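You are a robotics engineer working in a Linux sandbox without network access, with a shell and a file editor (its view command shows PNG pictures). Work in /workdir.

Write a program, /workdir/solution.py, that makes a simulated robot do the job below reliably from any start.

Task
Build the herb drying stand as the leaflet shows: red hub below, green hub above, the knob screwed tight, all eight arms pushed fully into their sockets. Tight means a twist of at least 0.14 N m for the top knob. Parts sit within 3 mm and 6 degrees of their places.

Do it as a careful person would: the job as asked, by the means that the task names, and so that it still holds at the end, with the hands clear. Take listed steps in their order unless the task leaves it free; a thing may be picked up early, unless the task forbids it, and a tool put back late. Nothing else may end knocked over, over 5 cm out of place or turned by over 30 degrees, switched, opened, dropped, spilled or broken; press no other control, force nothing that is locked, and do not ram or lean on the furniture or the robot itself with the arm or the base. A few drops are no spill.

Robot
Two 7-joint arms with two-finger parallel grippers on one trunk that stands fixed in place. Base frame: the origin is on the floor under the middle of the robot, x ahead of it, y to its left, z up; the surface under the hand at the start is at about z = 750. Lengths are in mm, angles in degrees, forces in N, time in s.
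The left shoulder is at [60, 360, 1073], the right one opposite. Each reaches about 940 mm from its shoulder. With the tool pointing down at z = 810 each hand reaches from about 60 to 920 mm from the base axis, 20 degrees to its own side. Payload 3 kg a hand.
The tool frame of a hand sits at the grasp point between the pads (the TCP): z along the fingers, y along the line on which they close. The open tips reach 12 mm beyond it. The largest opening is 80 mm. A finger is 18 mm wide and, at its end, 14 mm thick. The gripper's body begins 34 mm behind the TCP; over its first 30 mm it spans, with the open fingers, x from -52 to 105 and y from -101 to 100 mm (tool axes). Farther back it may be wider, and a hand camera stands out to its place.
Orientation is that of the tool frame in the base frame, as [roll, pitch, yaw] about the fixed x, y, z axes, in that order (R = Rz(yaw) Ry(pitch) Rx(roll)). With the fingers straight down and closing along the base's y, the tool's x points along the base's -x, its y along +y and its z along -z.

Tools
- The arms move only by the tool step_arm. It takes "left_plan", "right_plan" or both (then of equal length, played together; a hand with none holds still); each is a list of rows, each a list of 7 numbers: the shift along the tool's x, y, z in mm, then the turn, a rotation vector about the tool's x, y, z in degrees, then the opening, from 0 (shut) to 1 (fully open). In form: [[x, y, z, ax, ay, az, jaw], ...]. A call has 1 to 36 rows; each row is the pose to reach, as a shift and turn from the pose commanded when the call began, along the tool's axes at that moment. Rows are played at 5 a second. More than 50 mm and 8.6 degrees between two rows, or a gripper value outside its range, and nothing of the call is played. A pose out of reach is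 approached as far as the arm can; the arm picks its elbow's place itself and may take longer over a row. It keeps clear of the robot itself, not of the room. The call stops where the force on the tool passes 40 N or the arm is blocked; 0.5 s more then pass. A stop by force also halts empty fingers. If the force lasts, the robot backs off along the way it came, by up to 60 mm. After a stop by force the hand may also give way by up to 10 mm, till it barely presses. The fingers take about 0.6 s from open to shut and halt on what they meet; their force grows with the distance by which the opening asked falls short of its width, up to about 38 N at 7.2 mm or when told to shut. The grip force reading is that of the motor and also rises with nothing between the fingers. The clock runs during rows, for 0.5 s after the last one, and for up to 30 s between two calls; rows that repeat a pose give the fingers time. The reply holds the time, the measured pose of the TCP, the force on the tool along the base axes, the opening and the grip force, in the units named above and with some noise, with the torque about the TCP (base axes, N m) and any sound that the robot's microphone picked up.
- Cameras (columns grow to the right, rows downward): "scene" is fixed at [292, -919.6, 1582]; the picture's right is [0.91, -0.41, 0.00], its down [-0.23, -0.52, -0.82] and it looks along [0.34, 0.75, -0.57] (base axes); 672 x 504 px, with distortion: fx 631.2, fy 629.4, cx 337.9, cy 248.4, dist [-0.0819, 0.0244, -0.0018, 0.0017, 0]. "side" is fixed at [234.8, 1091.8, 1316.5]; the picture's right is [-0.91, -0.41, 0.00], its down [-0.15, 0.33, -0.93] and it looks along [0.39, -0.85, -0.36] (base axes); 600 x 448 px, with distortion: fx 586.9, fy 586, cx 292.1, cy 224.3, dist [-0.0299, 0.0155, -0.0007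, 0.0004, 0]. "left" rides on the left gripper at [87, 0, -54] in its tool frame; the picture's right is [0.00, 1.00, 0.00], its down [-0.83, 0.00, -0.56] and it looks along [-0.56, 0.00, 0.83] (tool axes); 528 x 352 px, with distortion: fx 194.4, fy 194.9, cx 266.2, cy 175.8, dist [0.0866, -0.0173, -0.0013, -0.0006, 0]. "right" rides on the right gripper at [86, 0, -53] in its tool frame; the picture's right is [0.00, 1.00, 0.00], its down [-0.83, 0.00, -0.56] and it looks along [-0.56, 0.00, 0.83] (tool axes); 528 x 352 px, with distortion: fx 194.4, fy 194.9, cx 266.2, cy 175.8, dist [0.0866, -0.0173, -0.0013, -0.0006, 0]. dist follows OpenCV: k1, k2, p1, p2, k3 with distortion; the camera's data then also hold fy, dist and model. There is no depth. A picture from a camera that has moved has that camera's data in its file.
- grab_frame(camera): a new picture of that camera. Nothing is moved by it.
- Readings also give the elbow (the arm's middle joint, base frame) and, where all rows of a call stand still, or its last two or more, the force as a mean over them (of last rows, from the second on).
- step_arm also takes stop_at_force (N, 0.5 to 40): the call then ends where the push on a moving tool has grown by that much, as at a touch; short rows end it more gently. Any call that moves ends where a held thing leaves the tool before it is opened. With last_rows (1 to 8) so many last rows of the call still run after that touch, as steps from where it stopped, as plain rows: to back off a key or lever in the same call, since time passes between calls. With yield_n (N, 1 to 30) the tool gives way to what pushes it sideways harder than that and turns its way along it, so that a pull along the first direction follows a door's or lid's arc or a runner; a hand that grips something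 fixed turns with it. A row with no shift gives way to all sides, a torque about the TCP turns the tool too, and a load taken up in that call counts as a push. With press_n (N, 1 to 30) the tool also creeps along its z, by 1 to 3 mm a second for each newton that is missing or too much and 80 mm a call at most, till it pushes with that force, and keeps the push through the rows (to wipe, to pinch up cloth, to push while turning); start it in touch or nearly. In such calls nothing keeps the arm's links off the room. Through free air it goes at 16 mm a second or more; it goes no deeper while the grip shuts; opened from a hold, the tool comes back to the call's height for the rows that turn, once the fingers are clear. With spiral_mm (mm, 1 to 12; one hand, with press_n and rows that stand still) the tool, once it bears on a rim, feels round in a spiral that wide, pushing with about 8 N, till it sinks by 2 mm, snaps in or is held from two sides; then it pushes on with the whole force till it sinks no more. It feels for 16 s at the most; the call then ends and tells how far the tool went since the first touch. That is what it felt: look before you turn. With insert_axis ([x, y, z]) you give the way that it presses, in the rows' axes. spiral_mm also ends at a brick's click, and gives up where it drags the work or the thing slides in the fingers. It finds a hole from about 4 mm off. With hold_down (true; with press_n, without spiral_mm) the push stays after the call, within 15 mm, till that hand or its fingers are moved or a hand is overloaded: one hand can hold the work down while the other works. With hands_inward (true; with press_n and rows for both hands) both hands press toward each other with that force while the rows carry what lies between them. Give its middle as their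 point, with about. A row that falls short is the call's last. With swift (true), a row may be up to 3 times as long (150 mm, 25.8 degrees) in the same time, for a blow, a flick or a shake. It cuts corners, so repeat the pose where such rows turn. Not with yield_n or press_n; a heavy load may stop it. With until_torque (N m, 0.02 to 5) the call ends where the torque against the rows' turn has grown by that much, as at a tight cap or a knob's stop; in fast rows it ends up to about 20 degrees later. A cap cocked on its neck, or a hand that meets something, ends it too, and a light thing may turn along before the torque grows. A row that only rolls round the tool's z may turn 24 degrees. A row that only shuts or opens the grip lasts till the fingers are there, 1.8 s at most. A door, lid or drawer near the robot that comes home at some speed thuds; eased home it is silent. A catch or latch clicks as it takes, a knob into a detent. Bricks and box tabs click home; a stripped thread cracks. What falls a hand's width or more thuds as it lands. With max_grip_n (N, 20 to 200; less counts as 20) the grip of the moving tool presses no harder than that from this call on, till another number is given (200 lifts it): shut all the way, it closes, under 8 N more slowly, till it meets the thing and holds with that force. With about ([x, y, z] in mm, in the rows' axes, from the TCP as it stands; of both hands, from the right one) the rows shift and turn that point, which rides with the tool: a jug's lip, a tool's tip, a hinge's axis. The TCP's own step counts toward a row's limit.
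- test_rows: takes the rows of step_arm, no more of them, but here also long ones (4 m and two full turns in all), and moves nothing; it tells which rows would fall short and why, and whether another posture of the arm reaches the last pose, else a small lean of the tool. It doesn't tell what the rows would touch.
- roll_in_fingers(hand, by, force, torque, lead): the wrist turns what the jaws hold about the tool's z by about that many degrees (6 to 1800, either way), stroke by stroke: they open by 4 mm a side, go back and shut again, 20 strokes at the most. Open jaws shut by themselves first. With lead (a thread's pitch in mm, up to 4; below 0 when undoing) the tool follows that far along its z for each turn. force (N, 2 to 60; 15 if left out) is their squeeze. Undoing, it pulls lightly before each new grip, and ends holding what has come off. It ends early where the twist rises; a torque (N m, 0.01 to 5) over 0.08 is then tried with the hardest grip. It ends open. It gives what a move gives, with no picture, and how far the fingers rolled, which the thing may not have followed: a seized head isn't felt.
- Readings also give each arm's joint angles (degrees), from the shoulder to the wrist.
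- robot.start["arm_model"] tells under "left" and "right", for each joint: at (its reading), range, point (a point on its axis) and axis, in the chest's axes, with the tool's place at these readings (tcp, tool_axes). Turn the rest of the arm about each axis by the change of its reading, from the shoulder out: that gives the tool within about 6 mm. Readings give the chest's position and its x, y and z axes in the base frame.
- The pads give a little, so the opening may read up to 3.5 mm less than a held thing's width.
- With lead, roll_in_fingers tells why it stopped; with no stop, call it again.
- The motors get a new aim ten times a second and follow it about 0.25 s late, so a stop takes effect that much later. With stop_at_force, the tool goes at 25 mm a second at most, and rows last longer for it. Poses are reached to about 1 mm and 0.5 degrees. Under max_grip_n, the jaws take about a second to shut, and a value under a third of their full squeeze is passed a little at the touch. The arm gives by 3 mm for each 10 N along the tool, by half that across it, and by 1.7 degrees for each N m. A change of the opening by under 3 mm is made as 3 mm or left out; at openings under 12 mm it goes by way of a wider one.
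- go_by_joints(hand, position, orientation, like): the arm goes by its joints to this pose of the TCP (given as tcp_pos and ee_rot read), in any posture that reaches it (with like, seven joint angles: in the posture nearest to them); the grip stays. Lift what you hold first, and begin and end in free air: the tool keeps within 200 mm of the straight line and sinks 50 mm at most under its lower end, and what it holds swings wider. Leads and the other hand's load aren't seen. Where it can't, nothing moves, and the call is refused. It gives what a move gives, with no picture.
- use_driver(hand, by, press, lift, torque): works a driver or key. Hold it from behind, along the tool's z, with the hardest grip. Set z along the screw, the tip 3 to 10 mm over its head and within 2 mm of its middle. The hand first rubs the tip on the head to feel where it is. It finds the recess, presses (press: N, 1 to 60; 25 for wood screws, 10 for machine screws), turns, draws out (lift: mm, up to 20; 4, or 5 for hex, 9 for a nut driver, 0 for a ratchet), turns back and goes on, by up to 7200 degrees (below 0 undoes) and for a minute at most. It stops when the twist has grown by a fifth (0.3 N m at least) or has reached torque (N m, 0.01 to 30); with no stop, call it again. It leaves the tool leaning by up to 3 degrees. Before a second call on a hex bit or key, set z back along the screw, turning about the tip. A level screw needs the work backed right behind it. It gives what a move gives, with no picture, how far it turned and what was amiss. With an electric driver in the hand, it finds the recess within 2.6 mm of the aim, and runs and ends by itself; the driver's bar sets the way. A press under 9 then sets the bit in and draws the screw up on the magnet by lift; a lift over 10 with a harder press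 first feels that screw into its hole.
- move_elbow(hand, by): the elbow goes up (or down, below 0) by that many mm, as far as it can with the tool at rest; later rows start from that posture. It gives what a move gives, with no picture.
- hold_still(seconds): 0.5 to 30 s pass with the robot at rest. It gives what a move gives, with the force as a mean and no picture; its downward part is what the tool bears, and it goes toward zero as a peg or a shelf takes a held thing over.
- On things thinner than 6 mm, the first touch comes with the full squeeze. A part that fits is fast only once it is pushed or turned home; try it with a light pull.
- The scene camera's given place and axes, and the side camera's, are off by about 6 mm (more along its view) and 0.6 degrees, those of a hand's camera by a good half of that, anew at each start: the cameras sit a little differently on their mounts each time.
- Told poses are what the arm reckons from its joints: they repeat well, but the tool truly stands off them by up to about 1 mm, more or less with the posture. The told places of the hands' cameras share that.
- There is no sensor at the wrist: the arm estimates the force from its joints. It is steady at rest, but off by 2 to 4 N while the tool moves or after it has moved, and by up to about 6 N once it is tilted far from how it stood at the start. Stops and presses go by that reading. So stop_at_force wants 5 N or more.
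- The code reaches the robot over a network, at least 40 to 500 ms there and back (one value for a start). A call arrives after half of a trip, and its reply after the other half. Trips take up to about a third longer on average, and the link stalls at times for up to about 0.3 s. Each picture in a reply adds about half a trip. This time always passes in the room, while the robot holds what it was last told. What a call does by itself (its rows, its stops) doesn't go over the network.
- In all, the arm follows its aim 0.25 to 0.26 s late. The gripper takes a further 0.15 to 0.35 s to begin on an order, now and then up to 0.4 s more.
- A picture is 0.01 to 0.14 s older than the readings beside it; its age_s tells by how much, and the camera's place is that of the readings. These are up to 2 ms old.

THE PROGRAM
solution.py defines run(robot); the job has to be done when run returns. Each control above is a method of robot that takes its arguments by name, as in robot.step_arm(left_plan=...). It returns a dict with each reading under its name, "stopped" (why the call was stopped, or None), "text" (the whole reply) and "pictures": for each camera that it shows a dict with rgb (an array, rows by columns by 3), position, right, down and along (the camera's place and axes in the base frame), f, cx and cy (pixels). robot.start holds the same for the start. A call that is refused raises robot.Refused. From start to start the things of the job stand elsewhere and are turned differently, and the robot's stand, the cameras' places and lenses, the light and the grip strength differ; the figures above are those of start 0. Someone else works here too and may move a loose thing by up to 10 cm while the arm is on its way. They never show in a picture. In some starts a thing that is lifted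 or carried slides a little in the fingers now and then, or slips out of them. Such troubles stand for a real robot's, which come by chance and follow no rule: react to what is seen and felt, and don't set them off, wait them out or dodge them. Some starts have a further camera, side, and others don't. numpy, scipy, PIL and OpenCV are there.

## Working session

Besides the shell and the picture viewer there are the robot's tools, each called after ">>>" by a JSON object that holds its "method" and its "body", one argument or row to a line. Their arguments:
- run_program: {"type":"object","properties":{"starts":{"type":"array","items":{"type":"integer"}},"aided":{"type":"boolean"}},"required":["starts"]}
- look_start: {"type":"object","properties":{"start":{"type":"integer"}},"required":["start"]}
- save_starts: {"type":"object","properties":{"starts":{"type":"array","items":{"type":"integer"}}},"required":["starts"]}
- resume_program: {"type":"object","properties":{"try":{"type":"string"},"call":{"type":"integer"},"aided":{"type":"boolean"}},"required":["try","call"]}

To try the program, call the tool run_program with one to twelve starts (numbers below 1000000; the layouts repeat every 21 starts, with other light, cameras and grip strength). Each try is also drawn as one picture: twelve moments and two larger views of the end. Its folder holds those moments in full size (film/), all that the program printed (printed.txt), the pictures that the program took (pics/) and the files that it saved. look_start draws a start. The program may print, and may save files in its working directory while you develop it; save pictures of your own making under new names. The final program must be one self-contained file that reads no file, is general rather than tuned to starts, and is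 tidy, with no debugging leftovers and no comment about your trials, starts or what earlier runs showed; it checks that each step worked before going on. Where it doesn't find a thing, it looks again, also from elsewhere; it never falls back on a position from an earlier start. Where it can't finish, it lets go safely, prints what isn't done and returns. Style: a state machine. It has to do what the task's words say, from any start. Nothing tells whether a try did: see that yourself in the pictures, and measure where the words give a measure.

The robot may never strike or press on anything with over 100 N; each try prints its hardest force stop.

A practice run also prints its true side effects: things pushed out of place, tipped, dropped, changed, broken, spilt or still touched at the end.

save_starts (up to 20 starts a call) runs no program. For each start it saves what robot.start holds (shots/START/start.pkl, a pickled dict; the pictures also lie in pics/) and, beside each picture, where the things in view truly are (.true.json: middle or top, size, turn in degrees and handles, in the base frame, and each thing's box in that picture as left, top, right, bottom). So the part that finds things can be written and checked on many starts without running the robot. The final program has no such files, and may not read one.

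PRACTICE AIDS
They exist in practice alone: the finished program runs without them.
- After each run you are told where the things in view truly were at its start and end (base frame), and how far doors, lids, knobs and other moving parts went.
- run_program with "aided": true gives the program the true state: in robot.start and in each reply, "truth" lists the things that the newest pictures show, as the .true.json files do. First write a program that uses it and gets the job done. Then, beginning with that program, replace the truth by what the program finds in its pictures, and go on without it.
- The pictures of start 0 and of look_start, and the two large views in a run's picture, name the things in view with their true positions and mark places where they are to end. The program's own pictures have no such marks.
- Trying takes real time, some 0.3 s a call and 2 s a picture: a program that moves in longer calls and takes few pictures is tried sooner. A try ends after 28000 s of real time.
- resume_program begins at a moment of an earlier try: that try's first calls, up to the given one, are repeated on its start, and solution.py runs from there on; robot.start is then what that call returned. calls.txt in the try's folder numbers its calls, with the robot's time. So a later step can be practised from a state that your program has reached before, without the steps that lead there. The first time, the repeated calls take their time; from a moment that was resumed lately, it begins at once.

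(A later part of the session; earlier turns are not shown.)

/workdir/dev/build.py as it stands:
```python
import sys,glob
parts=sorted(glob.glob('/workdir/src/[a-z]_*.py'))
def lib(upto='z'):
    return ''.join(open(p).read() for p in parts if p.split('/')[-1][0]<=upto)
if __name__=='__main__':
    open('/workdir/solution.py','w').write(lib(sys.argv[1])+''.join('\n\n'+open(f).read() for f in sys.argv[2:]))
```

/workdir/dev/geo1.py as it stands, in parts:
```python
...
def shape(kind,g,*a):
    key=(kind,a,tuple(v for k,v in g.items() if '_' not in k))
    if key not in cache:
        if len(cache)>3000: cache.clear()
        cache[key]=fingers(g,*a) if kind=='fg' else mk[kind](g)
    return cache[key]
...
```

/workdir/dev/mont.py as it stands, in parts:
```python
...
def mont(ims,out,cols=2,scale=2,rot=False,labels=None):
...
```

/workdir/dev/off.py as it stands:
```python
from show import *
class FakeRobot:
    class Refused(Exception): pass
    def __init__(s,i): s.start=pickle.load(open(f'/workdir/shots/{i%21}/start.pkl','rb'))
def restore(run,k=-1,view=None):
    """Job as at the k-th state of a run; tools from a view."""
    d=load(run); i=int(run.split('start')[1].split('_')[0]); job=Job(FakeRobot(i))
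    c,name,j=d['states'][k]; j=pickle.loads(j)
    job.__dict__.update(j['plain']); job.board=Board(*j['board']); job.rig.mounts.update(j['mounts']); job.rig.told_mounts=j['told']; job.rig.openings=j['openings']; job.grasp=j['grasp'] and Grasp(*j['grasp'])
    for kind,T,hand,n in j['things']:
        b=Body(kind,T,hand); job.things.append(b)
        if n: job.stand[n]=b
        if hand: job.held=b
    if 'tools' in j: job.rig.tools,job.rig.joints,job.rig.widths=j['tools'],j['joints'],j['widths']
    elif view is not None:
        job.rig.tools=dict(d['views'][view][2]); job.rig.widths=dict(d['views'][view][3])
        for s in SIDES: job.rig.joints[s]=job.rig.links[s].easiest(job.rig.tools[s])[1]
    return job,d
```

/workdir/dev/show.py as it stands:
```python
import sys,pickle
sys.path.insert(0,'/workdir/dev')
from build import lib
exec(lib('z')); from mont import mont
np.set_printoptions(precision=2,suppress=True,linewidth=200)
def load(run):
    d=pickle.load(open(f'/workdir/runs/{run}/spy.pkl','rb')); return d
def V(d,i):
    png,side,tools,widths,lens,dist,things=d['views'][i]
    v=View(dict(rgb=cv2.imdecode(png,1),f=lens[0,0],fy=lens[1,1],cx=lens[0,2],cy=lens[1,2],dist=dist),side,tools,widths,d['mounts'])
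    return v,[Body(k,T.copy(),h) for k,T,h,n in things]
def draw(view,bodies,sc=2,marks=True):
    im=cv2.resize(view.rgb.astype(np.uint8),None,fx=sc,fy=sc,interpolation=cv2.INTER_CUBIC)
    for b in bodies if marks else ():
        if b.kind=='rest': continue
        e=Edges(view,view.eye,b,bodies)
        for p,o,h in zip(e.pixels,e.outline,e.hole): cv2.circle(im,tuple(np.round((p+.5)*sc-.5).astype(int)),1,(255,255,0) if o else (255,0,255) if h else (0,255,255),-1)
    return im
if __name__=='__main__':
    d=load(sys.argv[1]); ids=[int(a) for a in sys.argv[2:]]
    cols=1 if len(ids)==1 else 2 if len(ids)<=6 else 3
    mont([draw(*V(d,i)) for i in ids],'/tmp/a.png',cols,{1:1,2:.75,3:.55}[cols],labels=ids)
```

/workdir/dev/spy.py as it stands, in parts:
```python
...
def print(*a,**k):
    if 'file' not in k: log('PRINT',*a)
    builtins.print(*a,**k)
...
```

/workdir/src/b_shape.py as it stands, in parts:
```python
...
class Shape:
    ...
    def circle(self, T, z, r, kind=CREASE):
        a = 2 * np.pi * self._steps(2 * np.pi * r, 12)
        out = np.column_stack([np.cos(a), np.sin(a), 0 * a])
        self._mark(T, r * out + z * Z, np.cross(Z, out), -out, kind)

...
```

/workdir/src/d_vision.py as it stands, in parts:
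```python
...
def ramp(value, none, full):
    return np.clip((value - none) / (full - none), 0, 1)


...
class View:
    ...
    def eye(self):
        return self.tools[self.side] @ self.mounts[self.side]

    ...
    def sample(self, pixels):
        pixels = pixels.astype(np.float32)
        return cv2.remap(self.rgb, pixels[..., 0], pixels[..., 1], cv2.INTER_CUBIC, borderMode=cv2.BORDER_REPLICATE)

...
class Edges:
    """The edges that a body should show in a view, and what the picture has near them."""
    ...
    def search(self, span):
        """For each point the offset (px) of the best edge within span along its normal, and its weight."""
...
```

```bash
cd /workdir && sed -n '/put_in post/,$p' runs/021_start13/log.txt | cut -c1-250; echo; tail -5 runs/021_start7/log.txt | cut -c1-250;  echo; sed -n '/put_in post/,$p' runs/021_start1/log.txt | cut -c1-250; echo;  sed -n '/put_in post/,$p' runs/021_start5/log.txt | cut -c1-250
```

```text
[ 130| 161.6|c66|v18] == put_in post
[ 135| 169.2|c71|v19]   measure post [19] 0.84 [100] [-0.4   0.03 -0.11  0.53 -0.34 -0.04]
[ 135| 169.2|c71|v19]   fit [19] foot [0.0] [0] [0. 0. 0. 0. 0. 0.] post [0.83] [100] [-0.01  0.   -0.01  0.2   0.01 -0.  ]
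[ 135| 169.2|c71|v19]   gauge doubt 1.711
[ 136| 171.4|c73|v20]   fit [20] foot [0.0] [0] [0. 0. 0. 0. 0. 0.] post [0.86] [100] [ 0.18 -0.11 -0.1   0.38  0.1   0.09]
[ 136| 171.4|c73|v20]   gauge doubt 1.673
[ 144| 180.0|c77|v21]   fit [20, 21] foot [0.0, 0.82] [  0 128] [-0.76 -0.26  0.33  0.19 -0.06  0.01] post [0.87, 0.99] [106 199] [-0.21  0.68  1.18  0.45  0.35 -0.25]
[ 144| 180.0|c77|v21]   gauge doubt 0.423
[ 152| 188.5|c80|v22]   fit [20, 21, 22] foot [0.0, 0.81, 0.79] [  0 125 141] [-0.46  0.08  0.04  0.15  0.05  0.52] post [0.86, 0.99, 0.99] [104 198  78] [-0.1  -0.07  0.   -0.27 -0.07  0.03]
[ 152| 188.5|c80|v22]   gauge doubt 0.184
[ 154| 190.1|c83|v24]   fit [21, 23, 24] foot [0.81, 0.77, 0.0] [124 137   0] [ 0.01  0.14 -0.03 -0.05 -0.05 -0.13] post [0.99, 0.99, 0.85] [198  81 104] [-0.03  0.01  0.01 -0.18 -0.   -0.02]
[ 154| 190.1|c83|v24]   gauge doubt 0.183
[ 156| 192.6|c86|v26]   fit [25, 26] foot [0.0, 0.73] [  0 130] [ 0.38  1.22 -0.06 -0.21  0.18 -0.  ] post [0.9, 0.99] [104  74] [ 0.28 -0.42 -0.49 -0.09  0.01  0.18]
[ 156| 192.6|c86|v26]   height 14.7 F [ 6.  -1.5  1.3]
[ 159| 195.4|c89|v28]   fit [27, 28] foot [0.0, 0.84] [  0 122] [ 0.31  1.39  0.07 -0.32  0.18 -0.  ] post [0.92, 1.0] [104  59] [ 0.34 -0.45 -0.49  0.57  0.11  0.14]
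[ 159| 195.4|c89|v28]   height 0.1 F [ 6.3 -2.1  4.7]
[ 162| 198.8|c92|v29]   measure foot [29] 0.59 [183] [ 0.27  0.8  -0.08 -0.45  0.23  0.01]
[ 162| 198.8|c92|v29]   measure post [29] 0.98 [55] [-0.22  0.31 -0.85 -0.4  -0.69  0.  ]
[ 162| 198.8|c92|v29] PRINT post: in place
[ 162| 198.8|c92|v29] == fetch red
[ 165| 207.3|c97|v30]   measure red [30] 0.86 [274] [ 1.24  0.42  0.37  0.08  0.13 -0.13]
[ 169| 207.3|c97|v30]   plan red [ 635.41 -115.14  772.37] right c1.9 w42.8 lean8 z17 tilt7/8 gc1.7
[ 173| 218.7|c101|v31]   measure red [30, 31] 0.94 [274 264] [-0.04  0.02  0.22 -0.    0.18  0.12]
[ 176| 224.3|c104|v31]   took 42.9 21.6
[ 178| 226.9|c106|v32]   measure red [32] 0.98 [220] [-0.11  0.   -0.03  0.74 -0.32  0.11]
[ 178| 226.9|c106|v32] == put_in red
[ 181| 230.9|c109|v33]   measure red [33] 0.92 [220] [ 0.03 -0.   -0.01 -0.02 -0.12 -0.05]
[ 181| 230.9|c109|v33]   fit [33] post [0.94] [187] [-0.23  1.22 -0.52  1.11 -0.24 -0.66] red [0.92] [220] [-0.15  0.14 -0.24 -0.04 -0.05 -0.01]
[ 181| 230.9|c109|v33]   gauge doubt 0.593
[ 183| 233.0|c111|v34]   fit [34] post [0.94] [170] [-0.03 -0.11 -0.39  0.17 -0.13  0.05] red [0.92] [220] [ 0.12 -0.11  0.08  0.02  0.04 -0.01]
[ 183| 233.0|c111|v34]   gauge doubt 0.648
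[ 191| 242.6|c116|v35]   fit [34, 35] post [0.95, 0.92] [190 195] [ 0.48  0.55  0.67 -0.2   0.25 -0.11] red [0.92, 0.93] [220 176] [ 0.22  0.06  0.7  -0.03 -0.1  -0.07]
[ 191| 242.6|c116|v35]   gauge doubt 0.199
[ 193| 244.4|c119|v37]   fit [36, 37] post [0.85, 0.95] [158 183] [ 0.12  0.15  0.39  0.09 -0.09 -0.44] red [0.91, 0.96] [177 220] [ 0.09 -0.16 -0.17  0.01 -0.01 -0.02]
[ 193| 244.4|c119|v37]   gauge doubt 0.235
[ 196| 247.7|c122|v39]   fit [38, 39] post [0.84, 0.95] [122 168] [ 0.21 -0.12  0.16  0.12 -0.22  0.24] red [0.94, 0.97] [151 219] [-0.07 -0.05 -0.24  0.02  0.02  0.03]
[ 196| 247.7|c122|v39]   height 73.8 F [-0.5  1.1 -0.6]
[ 200| 251.0|c125|v41]   fit [40, 41] post [0.83, 0.96] [100 157] [-0.05  0.09  0.11  0.13 -0.08  0.82] red [0.81, 0.83] [108 177] [-0.15  0.1  -0.34  0.17  0.03  0.18]
[ 200| 251.0|c125|v41]   height 49.7 F [0.3 2.2 0.7]
[ 203| 254.6|c128|v42]   measure post [42] 0.52 [191] [-0.43  0.03 -0.07  0.09  0.1  -0.47]
[ 204| 254.6|c128|v42]   measure red [42] 0.81 [233] [-0.09 -0.2   1.27  0.38  0.45 -0.19]
[ 204| 254.6|c128|v42] PRINT red: in place
[ 204| 254.6|c128|v42] == fetch spacer
[ 209| 266.1|c134|v43]   measure spacer [43] 0.54 [118] [ 1.08 -0.01 -0.02 -0.02 -0.04 -0.  ]
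[ 213| 270.2|c136|v44] stock [('foot', 754, -12, 769), ('red', 755, -13, 906), ('green', 752, -372, 772), ('knob', 718, -146, 776), ('post', 755, -13, 864), ('arm', 724, -247, 773), ('arm', 631, -246, 773), ('arm', 678, -247, 773), ('arm', 770, 246, 
[ 216| 274.1|c138|v45] stock [('foot', 754, -12, 769), ('red', 755, -13, 906), ('green', 752, -372, 772), ('knob', 718, -146, 776), ('post', 755, -13, 864), ('arm', 724, -247, 773), ('arm', 631, -246, 773), ('arm', 678, -247, 773), ('arm', 770, 246, 
[ 219| 279.9|c141|v46]   measure spacer [46] 0.86 [118] [-0.11 -0.25 -0.16  0.05  0.18  0.  ]
[ 222| 279.9|c141|v46]   plan spacer [654.74  39.46 773.84] left c1.0 w29.4 lean15 z20 tilt15/15 gc0.8
[ 227| 290.7|c145|v47]   measure spacer [46, 47] 0.85 [118 116] [ 0.55  0.2   0.06  0.22 -0.19  0.  ]
[ 229| 296.3|c148|v47]   took 28.8 22.1
[ 232| 299.0|c150|v48]   measure spacer [48] 0.63 [91] [-1.84  0.02  0.01  0.62  1.72 -0.17]
[ 232| 299.0|c150|v48] == put_in spacer
[ 237| 304.7|c154|v49]   measure spacer [49] 0.64 [91] [-0.19  0.04 -0.08  0.15  0.69 -0.05]
[ 237| 304.7|c154|v49]   fit [49] post [0.92] [133] [ 0.23 -0.08 -0.07 -0.71 -0.42 -0.02] spacer [0.61] [90] [-0.43  0.01  0.36 -0.14 -0.57  0.04]
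[ 237| 304.7|c154|v49]   gauge doubt 0.978
[ 239| 306.9|c156|v50]   fit [50] post [0.92] [129] [ 0.01 -0.88 -0.36 -0.02  0.13 -0.16] spacer [0.61] [90] [-0.12 -0.06 -0.08  0.   -0.02  0.01]
[ 239| 306.9|c156|v50]   gauge doubt 0.938
[ 246| 313.6|c159|v51]   fit [50, 51] post [0.9, 0.95] [125 141] [ 0.08  0.22 -0.07  0.29  0.09  0.04] spacer [0.69, 0.79] [91 74] [ 1.51 -0.03 -0.93  0.29 -0.94 -0.09]
[ 246| 313.6|c159|v51]   gauge doubt 0.262
[ 251| 317.8|c161|v52]   fit [50, 51, 52] post [0.88, 0.95, 0.95] [133 147 170] [0.12 0.41 0.56 0.11 0.02 0.33] spacer [0.66, 0.74, 0.81] [92 74 86] [ 0.42 -0.18 -0.13 -0.38 -0.75  0.12]
[ 251| 317.8|c161|v52]   gauge doubt 0.199
[ 254| 319.5|c164|v54]   fit [51, 53, 54] post [0.94, 0.94, 0.87] [147 170 129] [ 0.1  -0.19 -0.01  0.02 -0.04  0.37] spacer [0.76, 0.86, 0.68] [73 77 90] [-0.31 -0.05 -0.09  0.12  0.05 -0.03]
[ 254| 319.5|c164|v54]   gauge doubt 0.209
[ 257| 322.9|c167|v56]   fit [55, 56] post [0.88, 0.96] [105 130] [-0.25  0.11 -0.81 -0.07  0.   -0.23] spacer [0.67, 0.86] [91 47] [-0.03  0.09  0.21 -0.15  1.41  0.04]
[ 257| 322.9|c167|v56]   height 49.0 F [ 0.8 -0.1  1.2]
[ 260| 326.3|c170|v58]   fit [57, 58] post [0.92, 0.95] [111 122] [-0.29 -0.3   0.1  -0.14  0.06 -0.03] spacer [0.63, 0.75] [63 48] [ 0.51 -0.13 -0.09  0.21 -0.28 -0.05]
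[ 260| 326.3|c170|v58]   height 24.3 F [ 1.8 -0.2  0.1]
[ 263| 330.1|c173|v59]   measure post [59] 0.79 [170] [ 0.18  0.66 -0.09  0.48 -0.31  0.24]
[ 263| 330.1|c173|v59]   measure spacer [59] 0.91 [61] [-0.37 -0.17 -0.44  0.21 -0.21 -0.  ]
[ 263| 330.1|c173|v59] PRINT spacer: in place
[ 263| 330.1|c173|v59] == fetch green
[ 267| 339.5|c178|v60]   measure green [60] 0.86 [283] [-0.47  3.77  0.11 -0.6   0.52 -0.36]
[ 268| 339.5|c178|v60]   plan green [ 751.51 -368.42  772.11] right c0.4 w42.8 lean8 z17 tilt7/7 gc0.0
[ 271| 347.6|c182|v61]   measure green [60, 61] 0.95 [283 264] [ 0.19 -0.17  0.15 -0.04 -0.5   0.14]
[ 273| 353.3|c185|v61]   took 42.9 21.4
[ 276| 355.9|c187|v62]   measure green [62] 0.96 [222] [-0.04 -0.   -0.51  0.23  0.05  0.04]
[ 276| 355.9|c187|v62] == put_in green
[ 279| 361.4|c191|v63]   measure green [63] 0.97 [222] [-0.1  -0.01  0.07  0.05 -0.16 -0.01]
[ 280| 361.4|c191|v63]   fit [63] post [0.93] [69] [-0.67 -0.45  0.22 -0.59  0.31 -0.25] green [0.97] [222] [ 0.08 -0.06  0.13  0.02  0.06 -0.  ]
[ 280| 361.4|c191|v63]   gauge doubt 0.668
[ 281| 363.5|c193|v64]   fit [64] post [0.94] [76] [ 0.34  0.2  -0.    0.13  0.06 -0.34] green [0.95] [222] [-0.1   0.06 -0.14  0.05 -0.03  0.06]
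[ 281| 363.5|c193|v64]   gauge doubt 0.769
[ 290| 374.3|c197|v65]   fit [64, 65] post [0.94, 0.78] [ 76 117] [ 0.24 -0.3   0.02 -0.05 -0.01 -0.15] green [0.95, 0.55] [222  68] [ 0.22  0.17 -0.04 -0.13 -0.09 -0.1 ]
[ 290| 374.3|c197|v65]   gauge doubt 0.236
[ 292| 376.0|c200|v67]   fit [66, 67] post [0.51, 0.93] [185  66] [-0.33 -0.22 -0.07 -0.06  0.08  0.08] green [0.68, 0.95] [ 78 222] [-0.21  0.07 -0.36 -0.   -0.13  0.11]
[ 293| 376.0|c200|v67]   gauge doubt 0.221
[ 295| 379.2|c203|v69]   fit [68, 69] post [0.43, 0.55] [173  99] [ 0.22 -0.25 -0.39  0.11 -0.11  0.79] green [0.85, 0.97] [148 222] [-0.12 -0.1   0.12 -0.33 -0.05 -0.19]
[ 295| 379.2|c203|v69]   height 18.2 F [-1.6  2.   0.1]
[ 298| 382.1|c206|v71]   fit [70, 71] post [0.35, 0.27] [144 135] [ 0.4   0.21 -0.73  0.32 -0.06  0.02] green [0.83, 0.87] [138 222] [-0.01 -0.12  0.3  -0.18  0.1  -0.16]
[ 298| 382.1|c206|v71]   height 2.3 F [-0.3  1.9  0.4]
[ 302| 385.5|c209|v72]   measure post [72] 0.36 [206] [ 0.   -1.74  0.23 -0.31 -0.15 -0.23]
[ 302| 385.5|c209|v72]   measure green [72] 0.31 [188] [ 0.2   0.1  -2.15 -0.08 -0.55 -1.37]
[ 302| 385.5|c209|v72] PRINT put_in: the green is not seen in its place (match 0.31, -2.2 mm out)

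[ 121| 139.7|c46|v15]   plan green [ 836.96 -299.58  772.11] right c0.7 w42.8 lean7 z17 tilt7/8 gc0.0
[ 121| 139.7|c46|v15]   plan knob [907.12  84.54 767.06] NONE
[ 124| 147.4|c49|v16]   measure knob [16] 0.64 [66] [ 0.95  0.06  0.36 -0.04  0.04  0.  ]
[ 126| 147.4|c49|v16]   plan knob [903.36  81.7  764.18] NONE
[ 126| 147.4|c49|v16] PRINT gather: the knob lies where no hand can take it

[ 131| 153.3|c63|v18] == put_in post
[ 136| 160.2|c68|v19]   measure post [19] 0.91 [108] [-0.17  0.11 -0.04  1.36 -0.04 -0.08]
[ 136| 160.2|c68|v19]   fit [19] foot [0.0] [0] [0. 0. 0. 0. 0. 0.] post [0.92] [109] [ 0.04  0.02 -0.    0.37  0.08 -0.03]
[ 136| 160.2|c68|v19]   gauge doubt 1.647
[ 137| 162.1|c70|v20]   fit [20] foot [0.0] [0] [ 0.22  0.01  0.   -0.    0.    0.  ] post [0.9] [108] [-0.08  0.01  0.   -0.3  -0.07  0.02]
[ 137| 162.1|c70|v20]   gauge doubt 1.589
[ 145| 171.2|c74|v21]   fit [20, 21] foot [0.0, 0.78] [  0 131] [-0.25  0.42  0.27  0.19 -0.16 -0.27] post [0.89, 0.91] [108 192] [ 0.26  0.26  0.44 -0.32 -0.11 -0.07]
[ 145| 171.2|c74|v21]   gauge doubt 0.388
[ 154| 182.6|c79|v22]   fit [20, 21, 22] foot [0.0, 0.79, 0.86] [  0 129 148] [-0.03 -0.17  0.2   0.32  0.03 -0.08] post [0.87, 0.93, 1.0] [107 189  78] [ 0.05  0.08  0.28 -0.29  0.    0.  ]
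[ 154| 182.6|c79|v22]   gauge doubt 0.187
[ 156| 184.0|c82|v24]   fit [21, 23, 24] foot [0.79, 0.82, 0.0] [130 141   0] [-0.13 -0.15  0.11 -0.01  0.05 -0.26] post [0.93, 1.0, 0.84] [190  84 106] [ 0.06 -0.03 -0.03 -0.18 -0.02  0.05]
[ 156| 184.0|c82|v24]   gauge doubt 0.186
[ 158| 186.2|c85|v26]   fit [25, 26] foot [0.0, 0.84] [  0 140] [ 0.38 -0.09 -0.01  0.14  0.15 -0.  ] post [0.95, 1.0] [108  71] [-0.22 -0.1  -0.3   0.63  0.3  -0.02]
[ 158| 186.2|c85|v26]   height 14.8 F [-2.6  0.7 -0.5]
[ 161| 188.8|c88|v28]   fit [27, 28] foot [0.0, 0.91] [  0 132] [ 0.36  0.06  0.23  0.21  0.1  -0.  ] post [0.84, 1.0] [122  57] [ 0.97  0.04 -0.79  4.68  1.28 -0.39]
[ 161| 188.8|c88|v28]   height 0.4 F [-2.5  0.3  1.8]
[ 163| 191.8|c91|v29]   measure foot [29] 0.65 [193] [ 0.08 -0.67  0.21  0.2   0.18  0.02]
[ 163| 191.8|c91|v29]   measure post [29] 0.97 [70] [ 0.12 -0.09 -0.28  0.56  0.53 -0.  ]
[ 163| 191.8|c91|v29] PRINT post: in place
[ 163| 191.8|c91|v29] == fetch red
[ 167| 200.3|c96|v30]   measure red [30] 0.96 [284] [ 0.63  0.07  0.24 -0.06 -0.02  0.08]
[ 170| 200.3|c96|v30]   plan red [ 738.92 -167.83  772.24] right c1.8 w42.8 lean7 z17 tilt8/7 gc1.7
[ 174| 208.9|c100|v31]   measure red [30, 31] 0.97 [284 283] [ 0.06  0.36  0.23 -0.44  0.39  0.11]
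[ 176| 214.2|c103|v31]   took 42.5 43.9
[ 178| 216.8|c105|v32]   measure red [32] 0.98 [232] [-0.21  0.3   0.01 -0.33  0.05  0.05]
[ 178| 216.8|c105|v32] == put_in red
[ 182| 221.6|c109|v33]   measure red [33] 0.95 [232] [-0.05  0.06  0.02  0.07  0.09  0.1 ]
[ 182| 221.6|c109|v33]   fit [33] post [0.96] [169] [-0.15 -0.63 -0.17 -0.06  0.74  2.59] red [0.95] [232] [-0.16  0.05 -0.07 -0.01 -0.03  0.05]
[ 182| 221.6|c109|v33]   gauge doubt 0.472
[ 184| 223.5|c111|v34]   fit [34] post [0.96] [165] [-0.3  -0.01 -0.16 -0.26  0.23  0.85] red [0.95] [232] [ 0.05 -0.07  0.01  0.07 -0.03  0.06]
[ 184| 223.5|c111|v34]   gauge doubt 0.483
[ 187| 225.3|c112|v34] PRINT put_in: no place for the left hand to look from

[ 135| 156.9|c65|v18] == put_in post
[ 141| 165.5|c71|v19]   measure post [19] 0.88 [107] [-0.49  0.06  0.45  0.28 -0.12  0.03]
[ 141| 165.5|c71|v19]   fit [19] foot [0.0] [0] [0. 0. 0. 0. 0. 0.] post [0.88] [107] [-0.02  0.01  0.05  0.01  0.   -0.  ]
[ 141| 165.5|c71|v19]   gauge doubt 1.711
[ 142| 167.2|c73|v20]   fit [20] foot [0.0] [0] [0. 0. 0. 0. 0. 0.] post [0.89] [105] [ 0.    0.01 -0.13 -0.04 -0.07 -0.  ]
[ 142| 167.2|c73|v20]   gauge doubt 1.674
[ 146| 168.7|c74|v20] PRINT put_in: no place for the right hand to look from
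```

```bash
cd /workdir && python3 dev/show.py 021_start13 21 22 29 42 43 48 65 66 72
```

```text
(no output)
```

View /tmp/a.png

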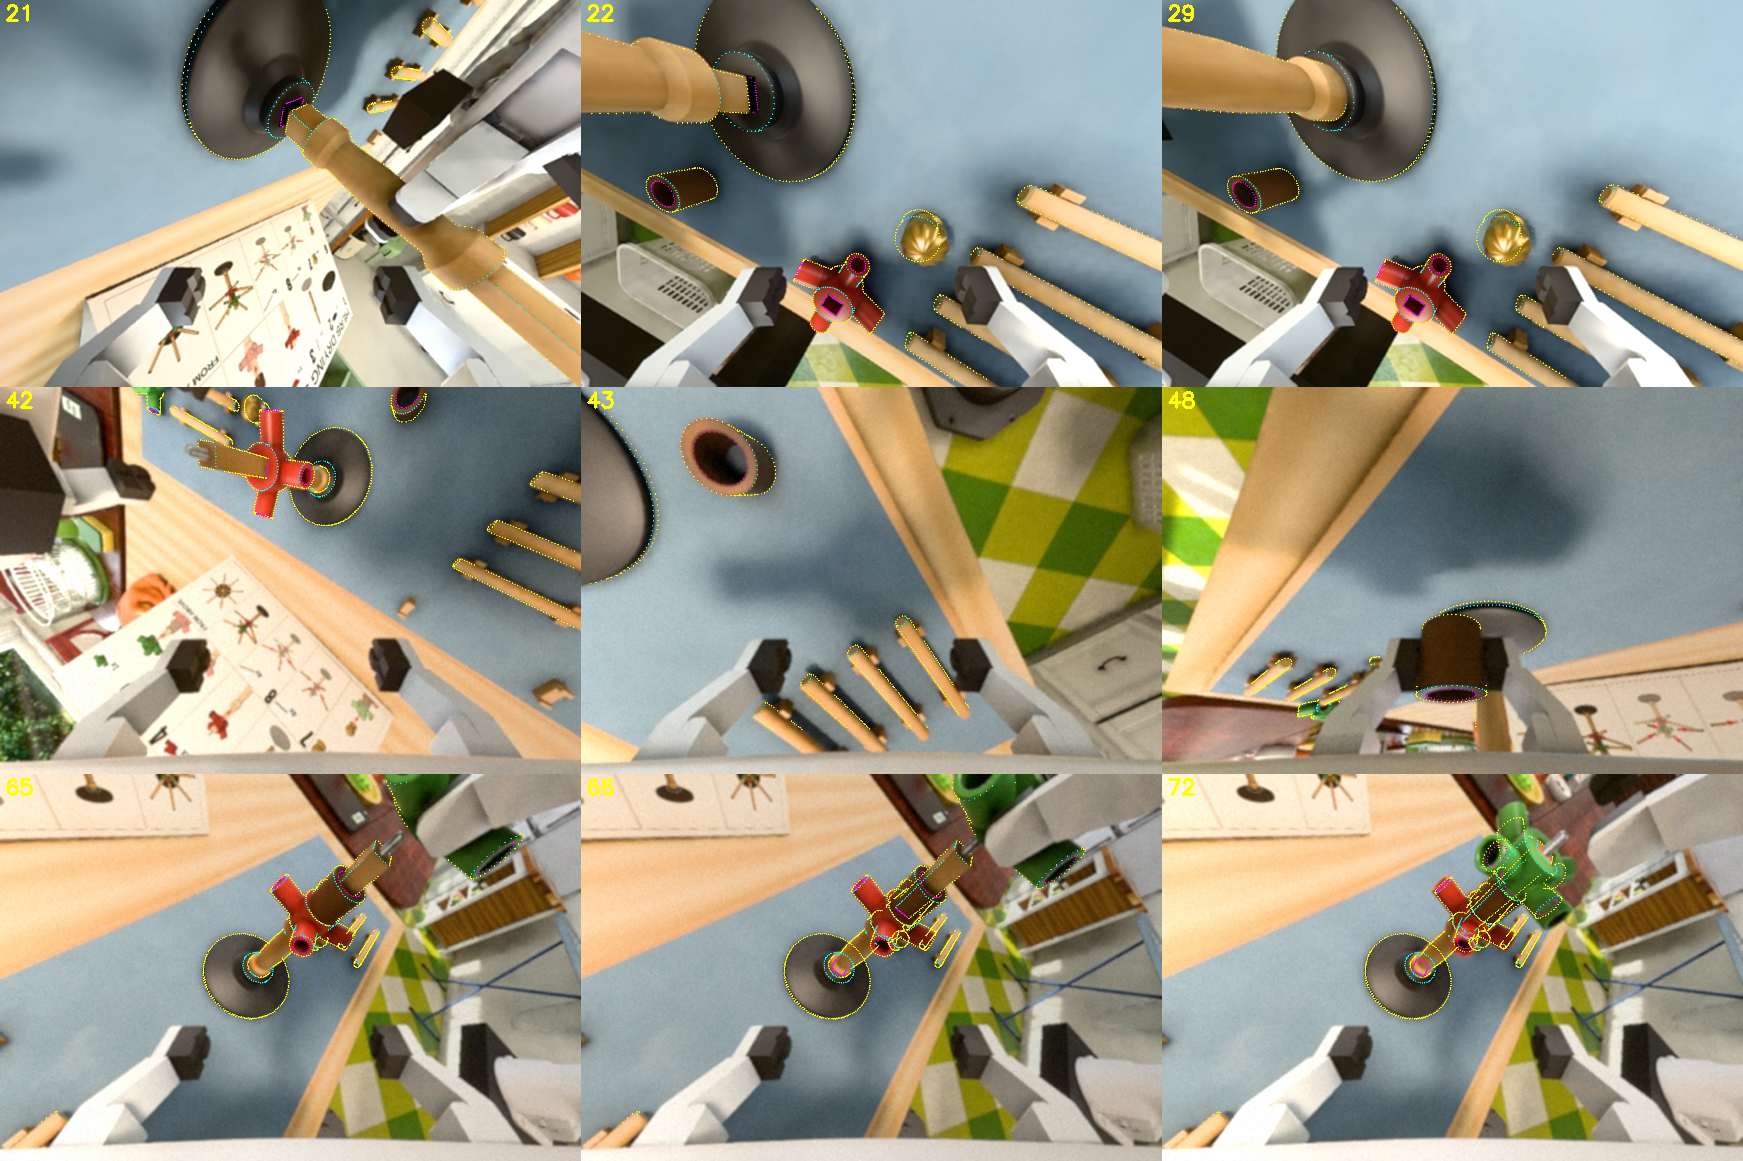

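```bash
cd /workdir && cat > /tmp/q.py <<'EOF'
import sys; sys.path.insert(0,'/workdir/dev')
from off import *
d=load('021_start13')
for i in (42,59,65,66,72):
    v,bs=V(d,i); print(i,[(b.kind,float(np.abs(b.T[:3,:3].T@b.T[:3,:3]-np.eye(3)).max().round(6))) for b in bs if b.kind in('post','green','foot')])
def crop(run,i,kind):
    d=load(run); v,bs=V(d,i); b=[b for b in bs if b.kind==kind][0]
    e=Edges(v,v.eye,b,bs); off,w=e.search(2); ok=ramp(w,.02,.3)*ramp(np.abs(off),1.6,.8)
    c=e.pixels.mean(0); x0,y0=(c-45).astype(int).clip(0); sc=6
    im=cv2.resize(v.rgb[y0:y0+90,x0:x0+90].astype(np.uint8),None,fx=sc,fy=sc,interpolation=cv2.INTER_CUBIC); im=cv2.copyMakeBorder(im,0,540-im.shape[0],0,540-im.shape[1],0)
    pl=e.outline|e.hole
    for p,o in zip(e.pixels[pl],ok[pl]): cv2.circle(im,tuple(np.round((p-(x0,y0)+.5)*sc).astype(int)),2,(int(255*(1-o)),int(255*o),255*int(o<.5)),-1)
    inner=v.sample((e.pixels-2*e.normals)[e.outline][None])[0]; print(run,i,kind,inner[::6].astype(int).tolist())
    return im
mont([crop('021_start13',43,'spacer'),crop('021_start13',48,'spacer'),crop('021_start13',51,'spacer'),crop('018_start7',16,'knob'),crop('021_start7',16,'knob'),crop('021_start13',22,'knob')],'/tmp/a.png',3,.85)
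EOF
python3 /tmp/q.py
```

```text
42 [('foot', 0.0), ('green', 0.0), ('post', 0.0)]
59 [('foot', 0.0), ('green', 0.0), ('post', 0.000127)]
65 [('foot', 0.0), ('green', 0.0), ('post', 0.003411)]
66 [('foot', 0.0), ('green', 0.0), ('post', 0.010197)]
72 [('foot', 0.0), ('green', 0.564432), ('post', 0.241741)]
021_start13 43 spacer [[83, 71, 58], [49, 40, 34], [50, 38, 28], [63, 55, 49], [181, 129, 93], [196, 140, 105], [150, 109, 77], [191, 133, 97], [179, 127, 94], [175, 129, 94], [96, 76, 63], [182, 131, 95], [78, 68, 60], [120, 90, 67], [150, 110, 80]]
021_start13 48 spacer [[60, 36, 17], [52, 33, 10], [59, 35, 6], [62, 43, 26], [92, 72, 65], [77, 58, 44], [154, 146, 143], [52, 36, 22], [48, 26, 10], [39, 21, 4]]
021_start13 51 spacer [[153, 145, 135], [101, 63, 25], [116, 78, 44], [136, 122, 111], [111, 100, 90], [141, 130, 111], [126, 93, 63], [129, 97, 67], [118, 88, 60]]
018_start7 16 knob [[172, 114, 30], [108, 68, 1], [112, 73, 4], [110, 76, 8], [190, 134, 47], [204, 142, 49], [195, 127, 21], [144, 87, 1], [213, 138, 27], [208, 133, 22], [206, 149, 64]]
021_start7 16 knob [[154, 99, 18], [108, 67, 1], [106, 70, 5], [116, 82, 12], [177, 122, 35], [210, 143, 47], [186, 124, 20], [149, 90, 2], [207, 141, 43], [224, 150, 51], [256, 209, 119]]
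021_start13 22 knob [[114, 91, 33], [120, 134, 138], [124, 140, 146], [110, 97, 37], [129, 101, 29], [123, 139, 144], [130, 146, 152], [110, 119, 121], [226, 196, 132], [146, 114, 32], [255, 228, 157]]
```

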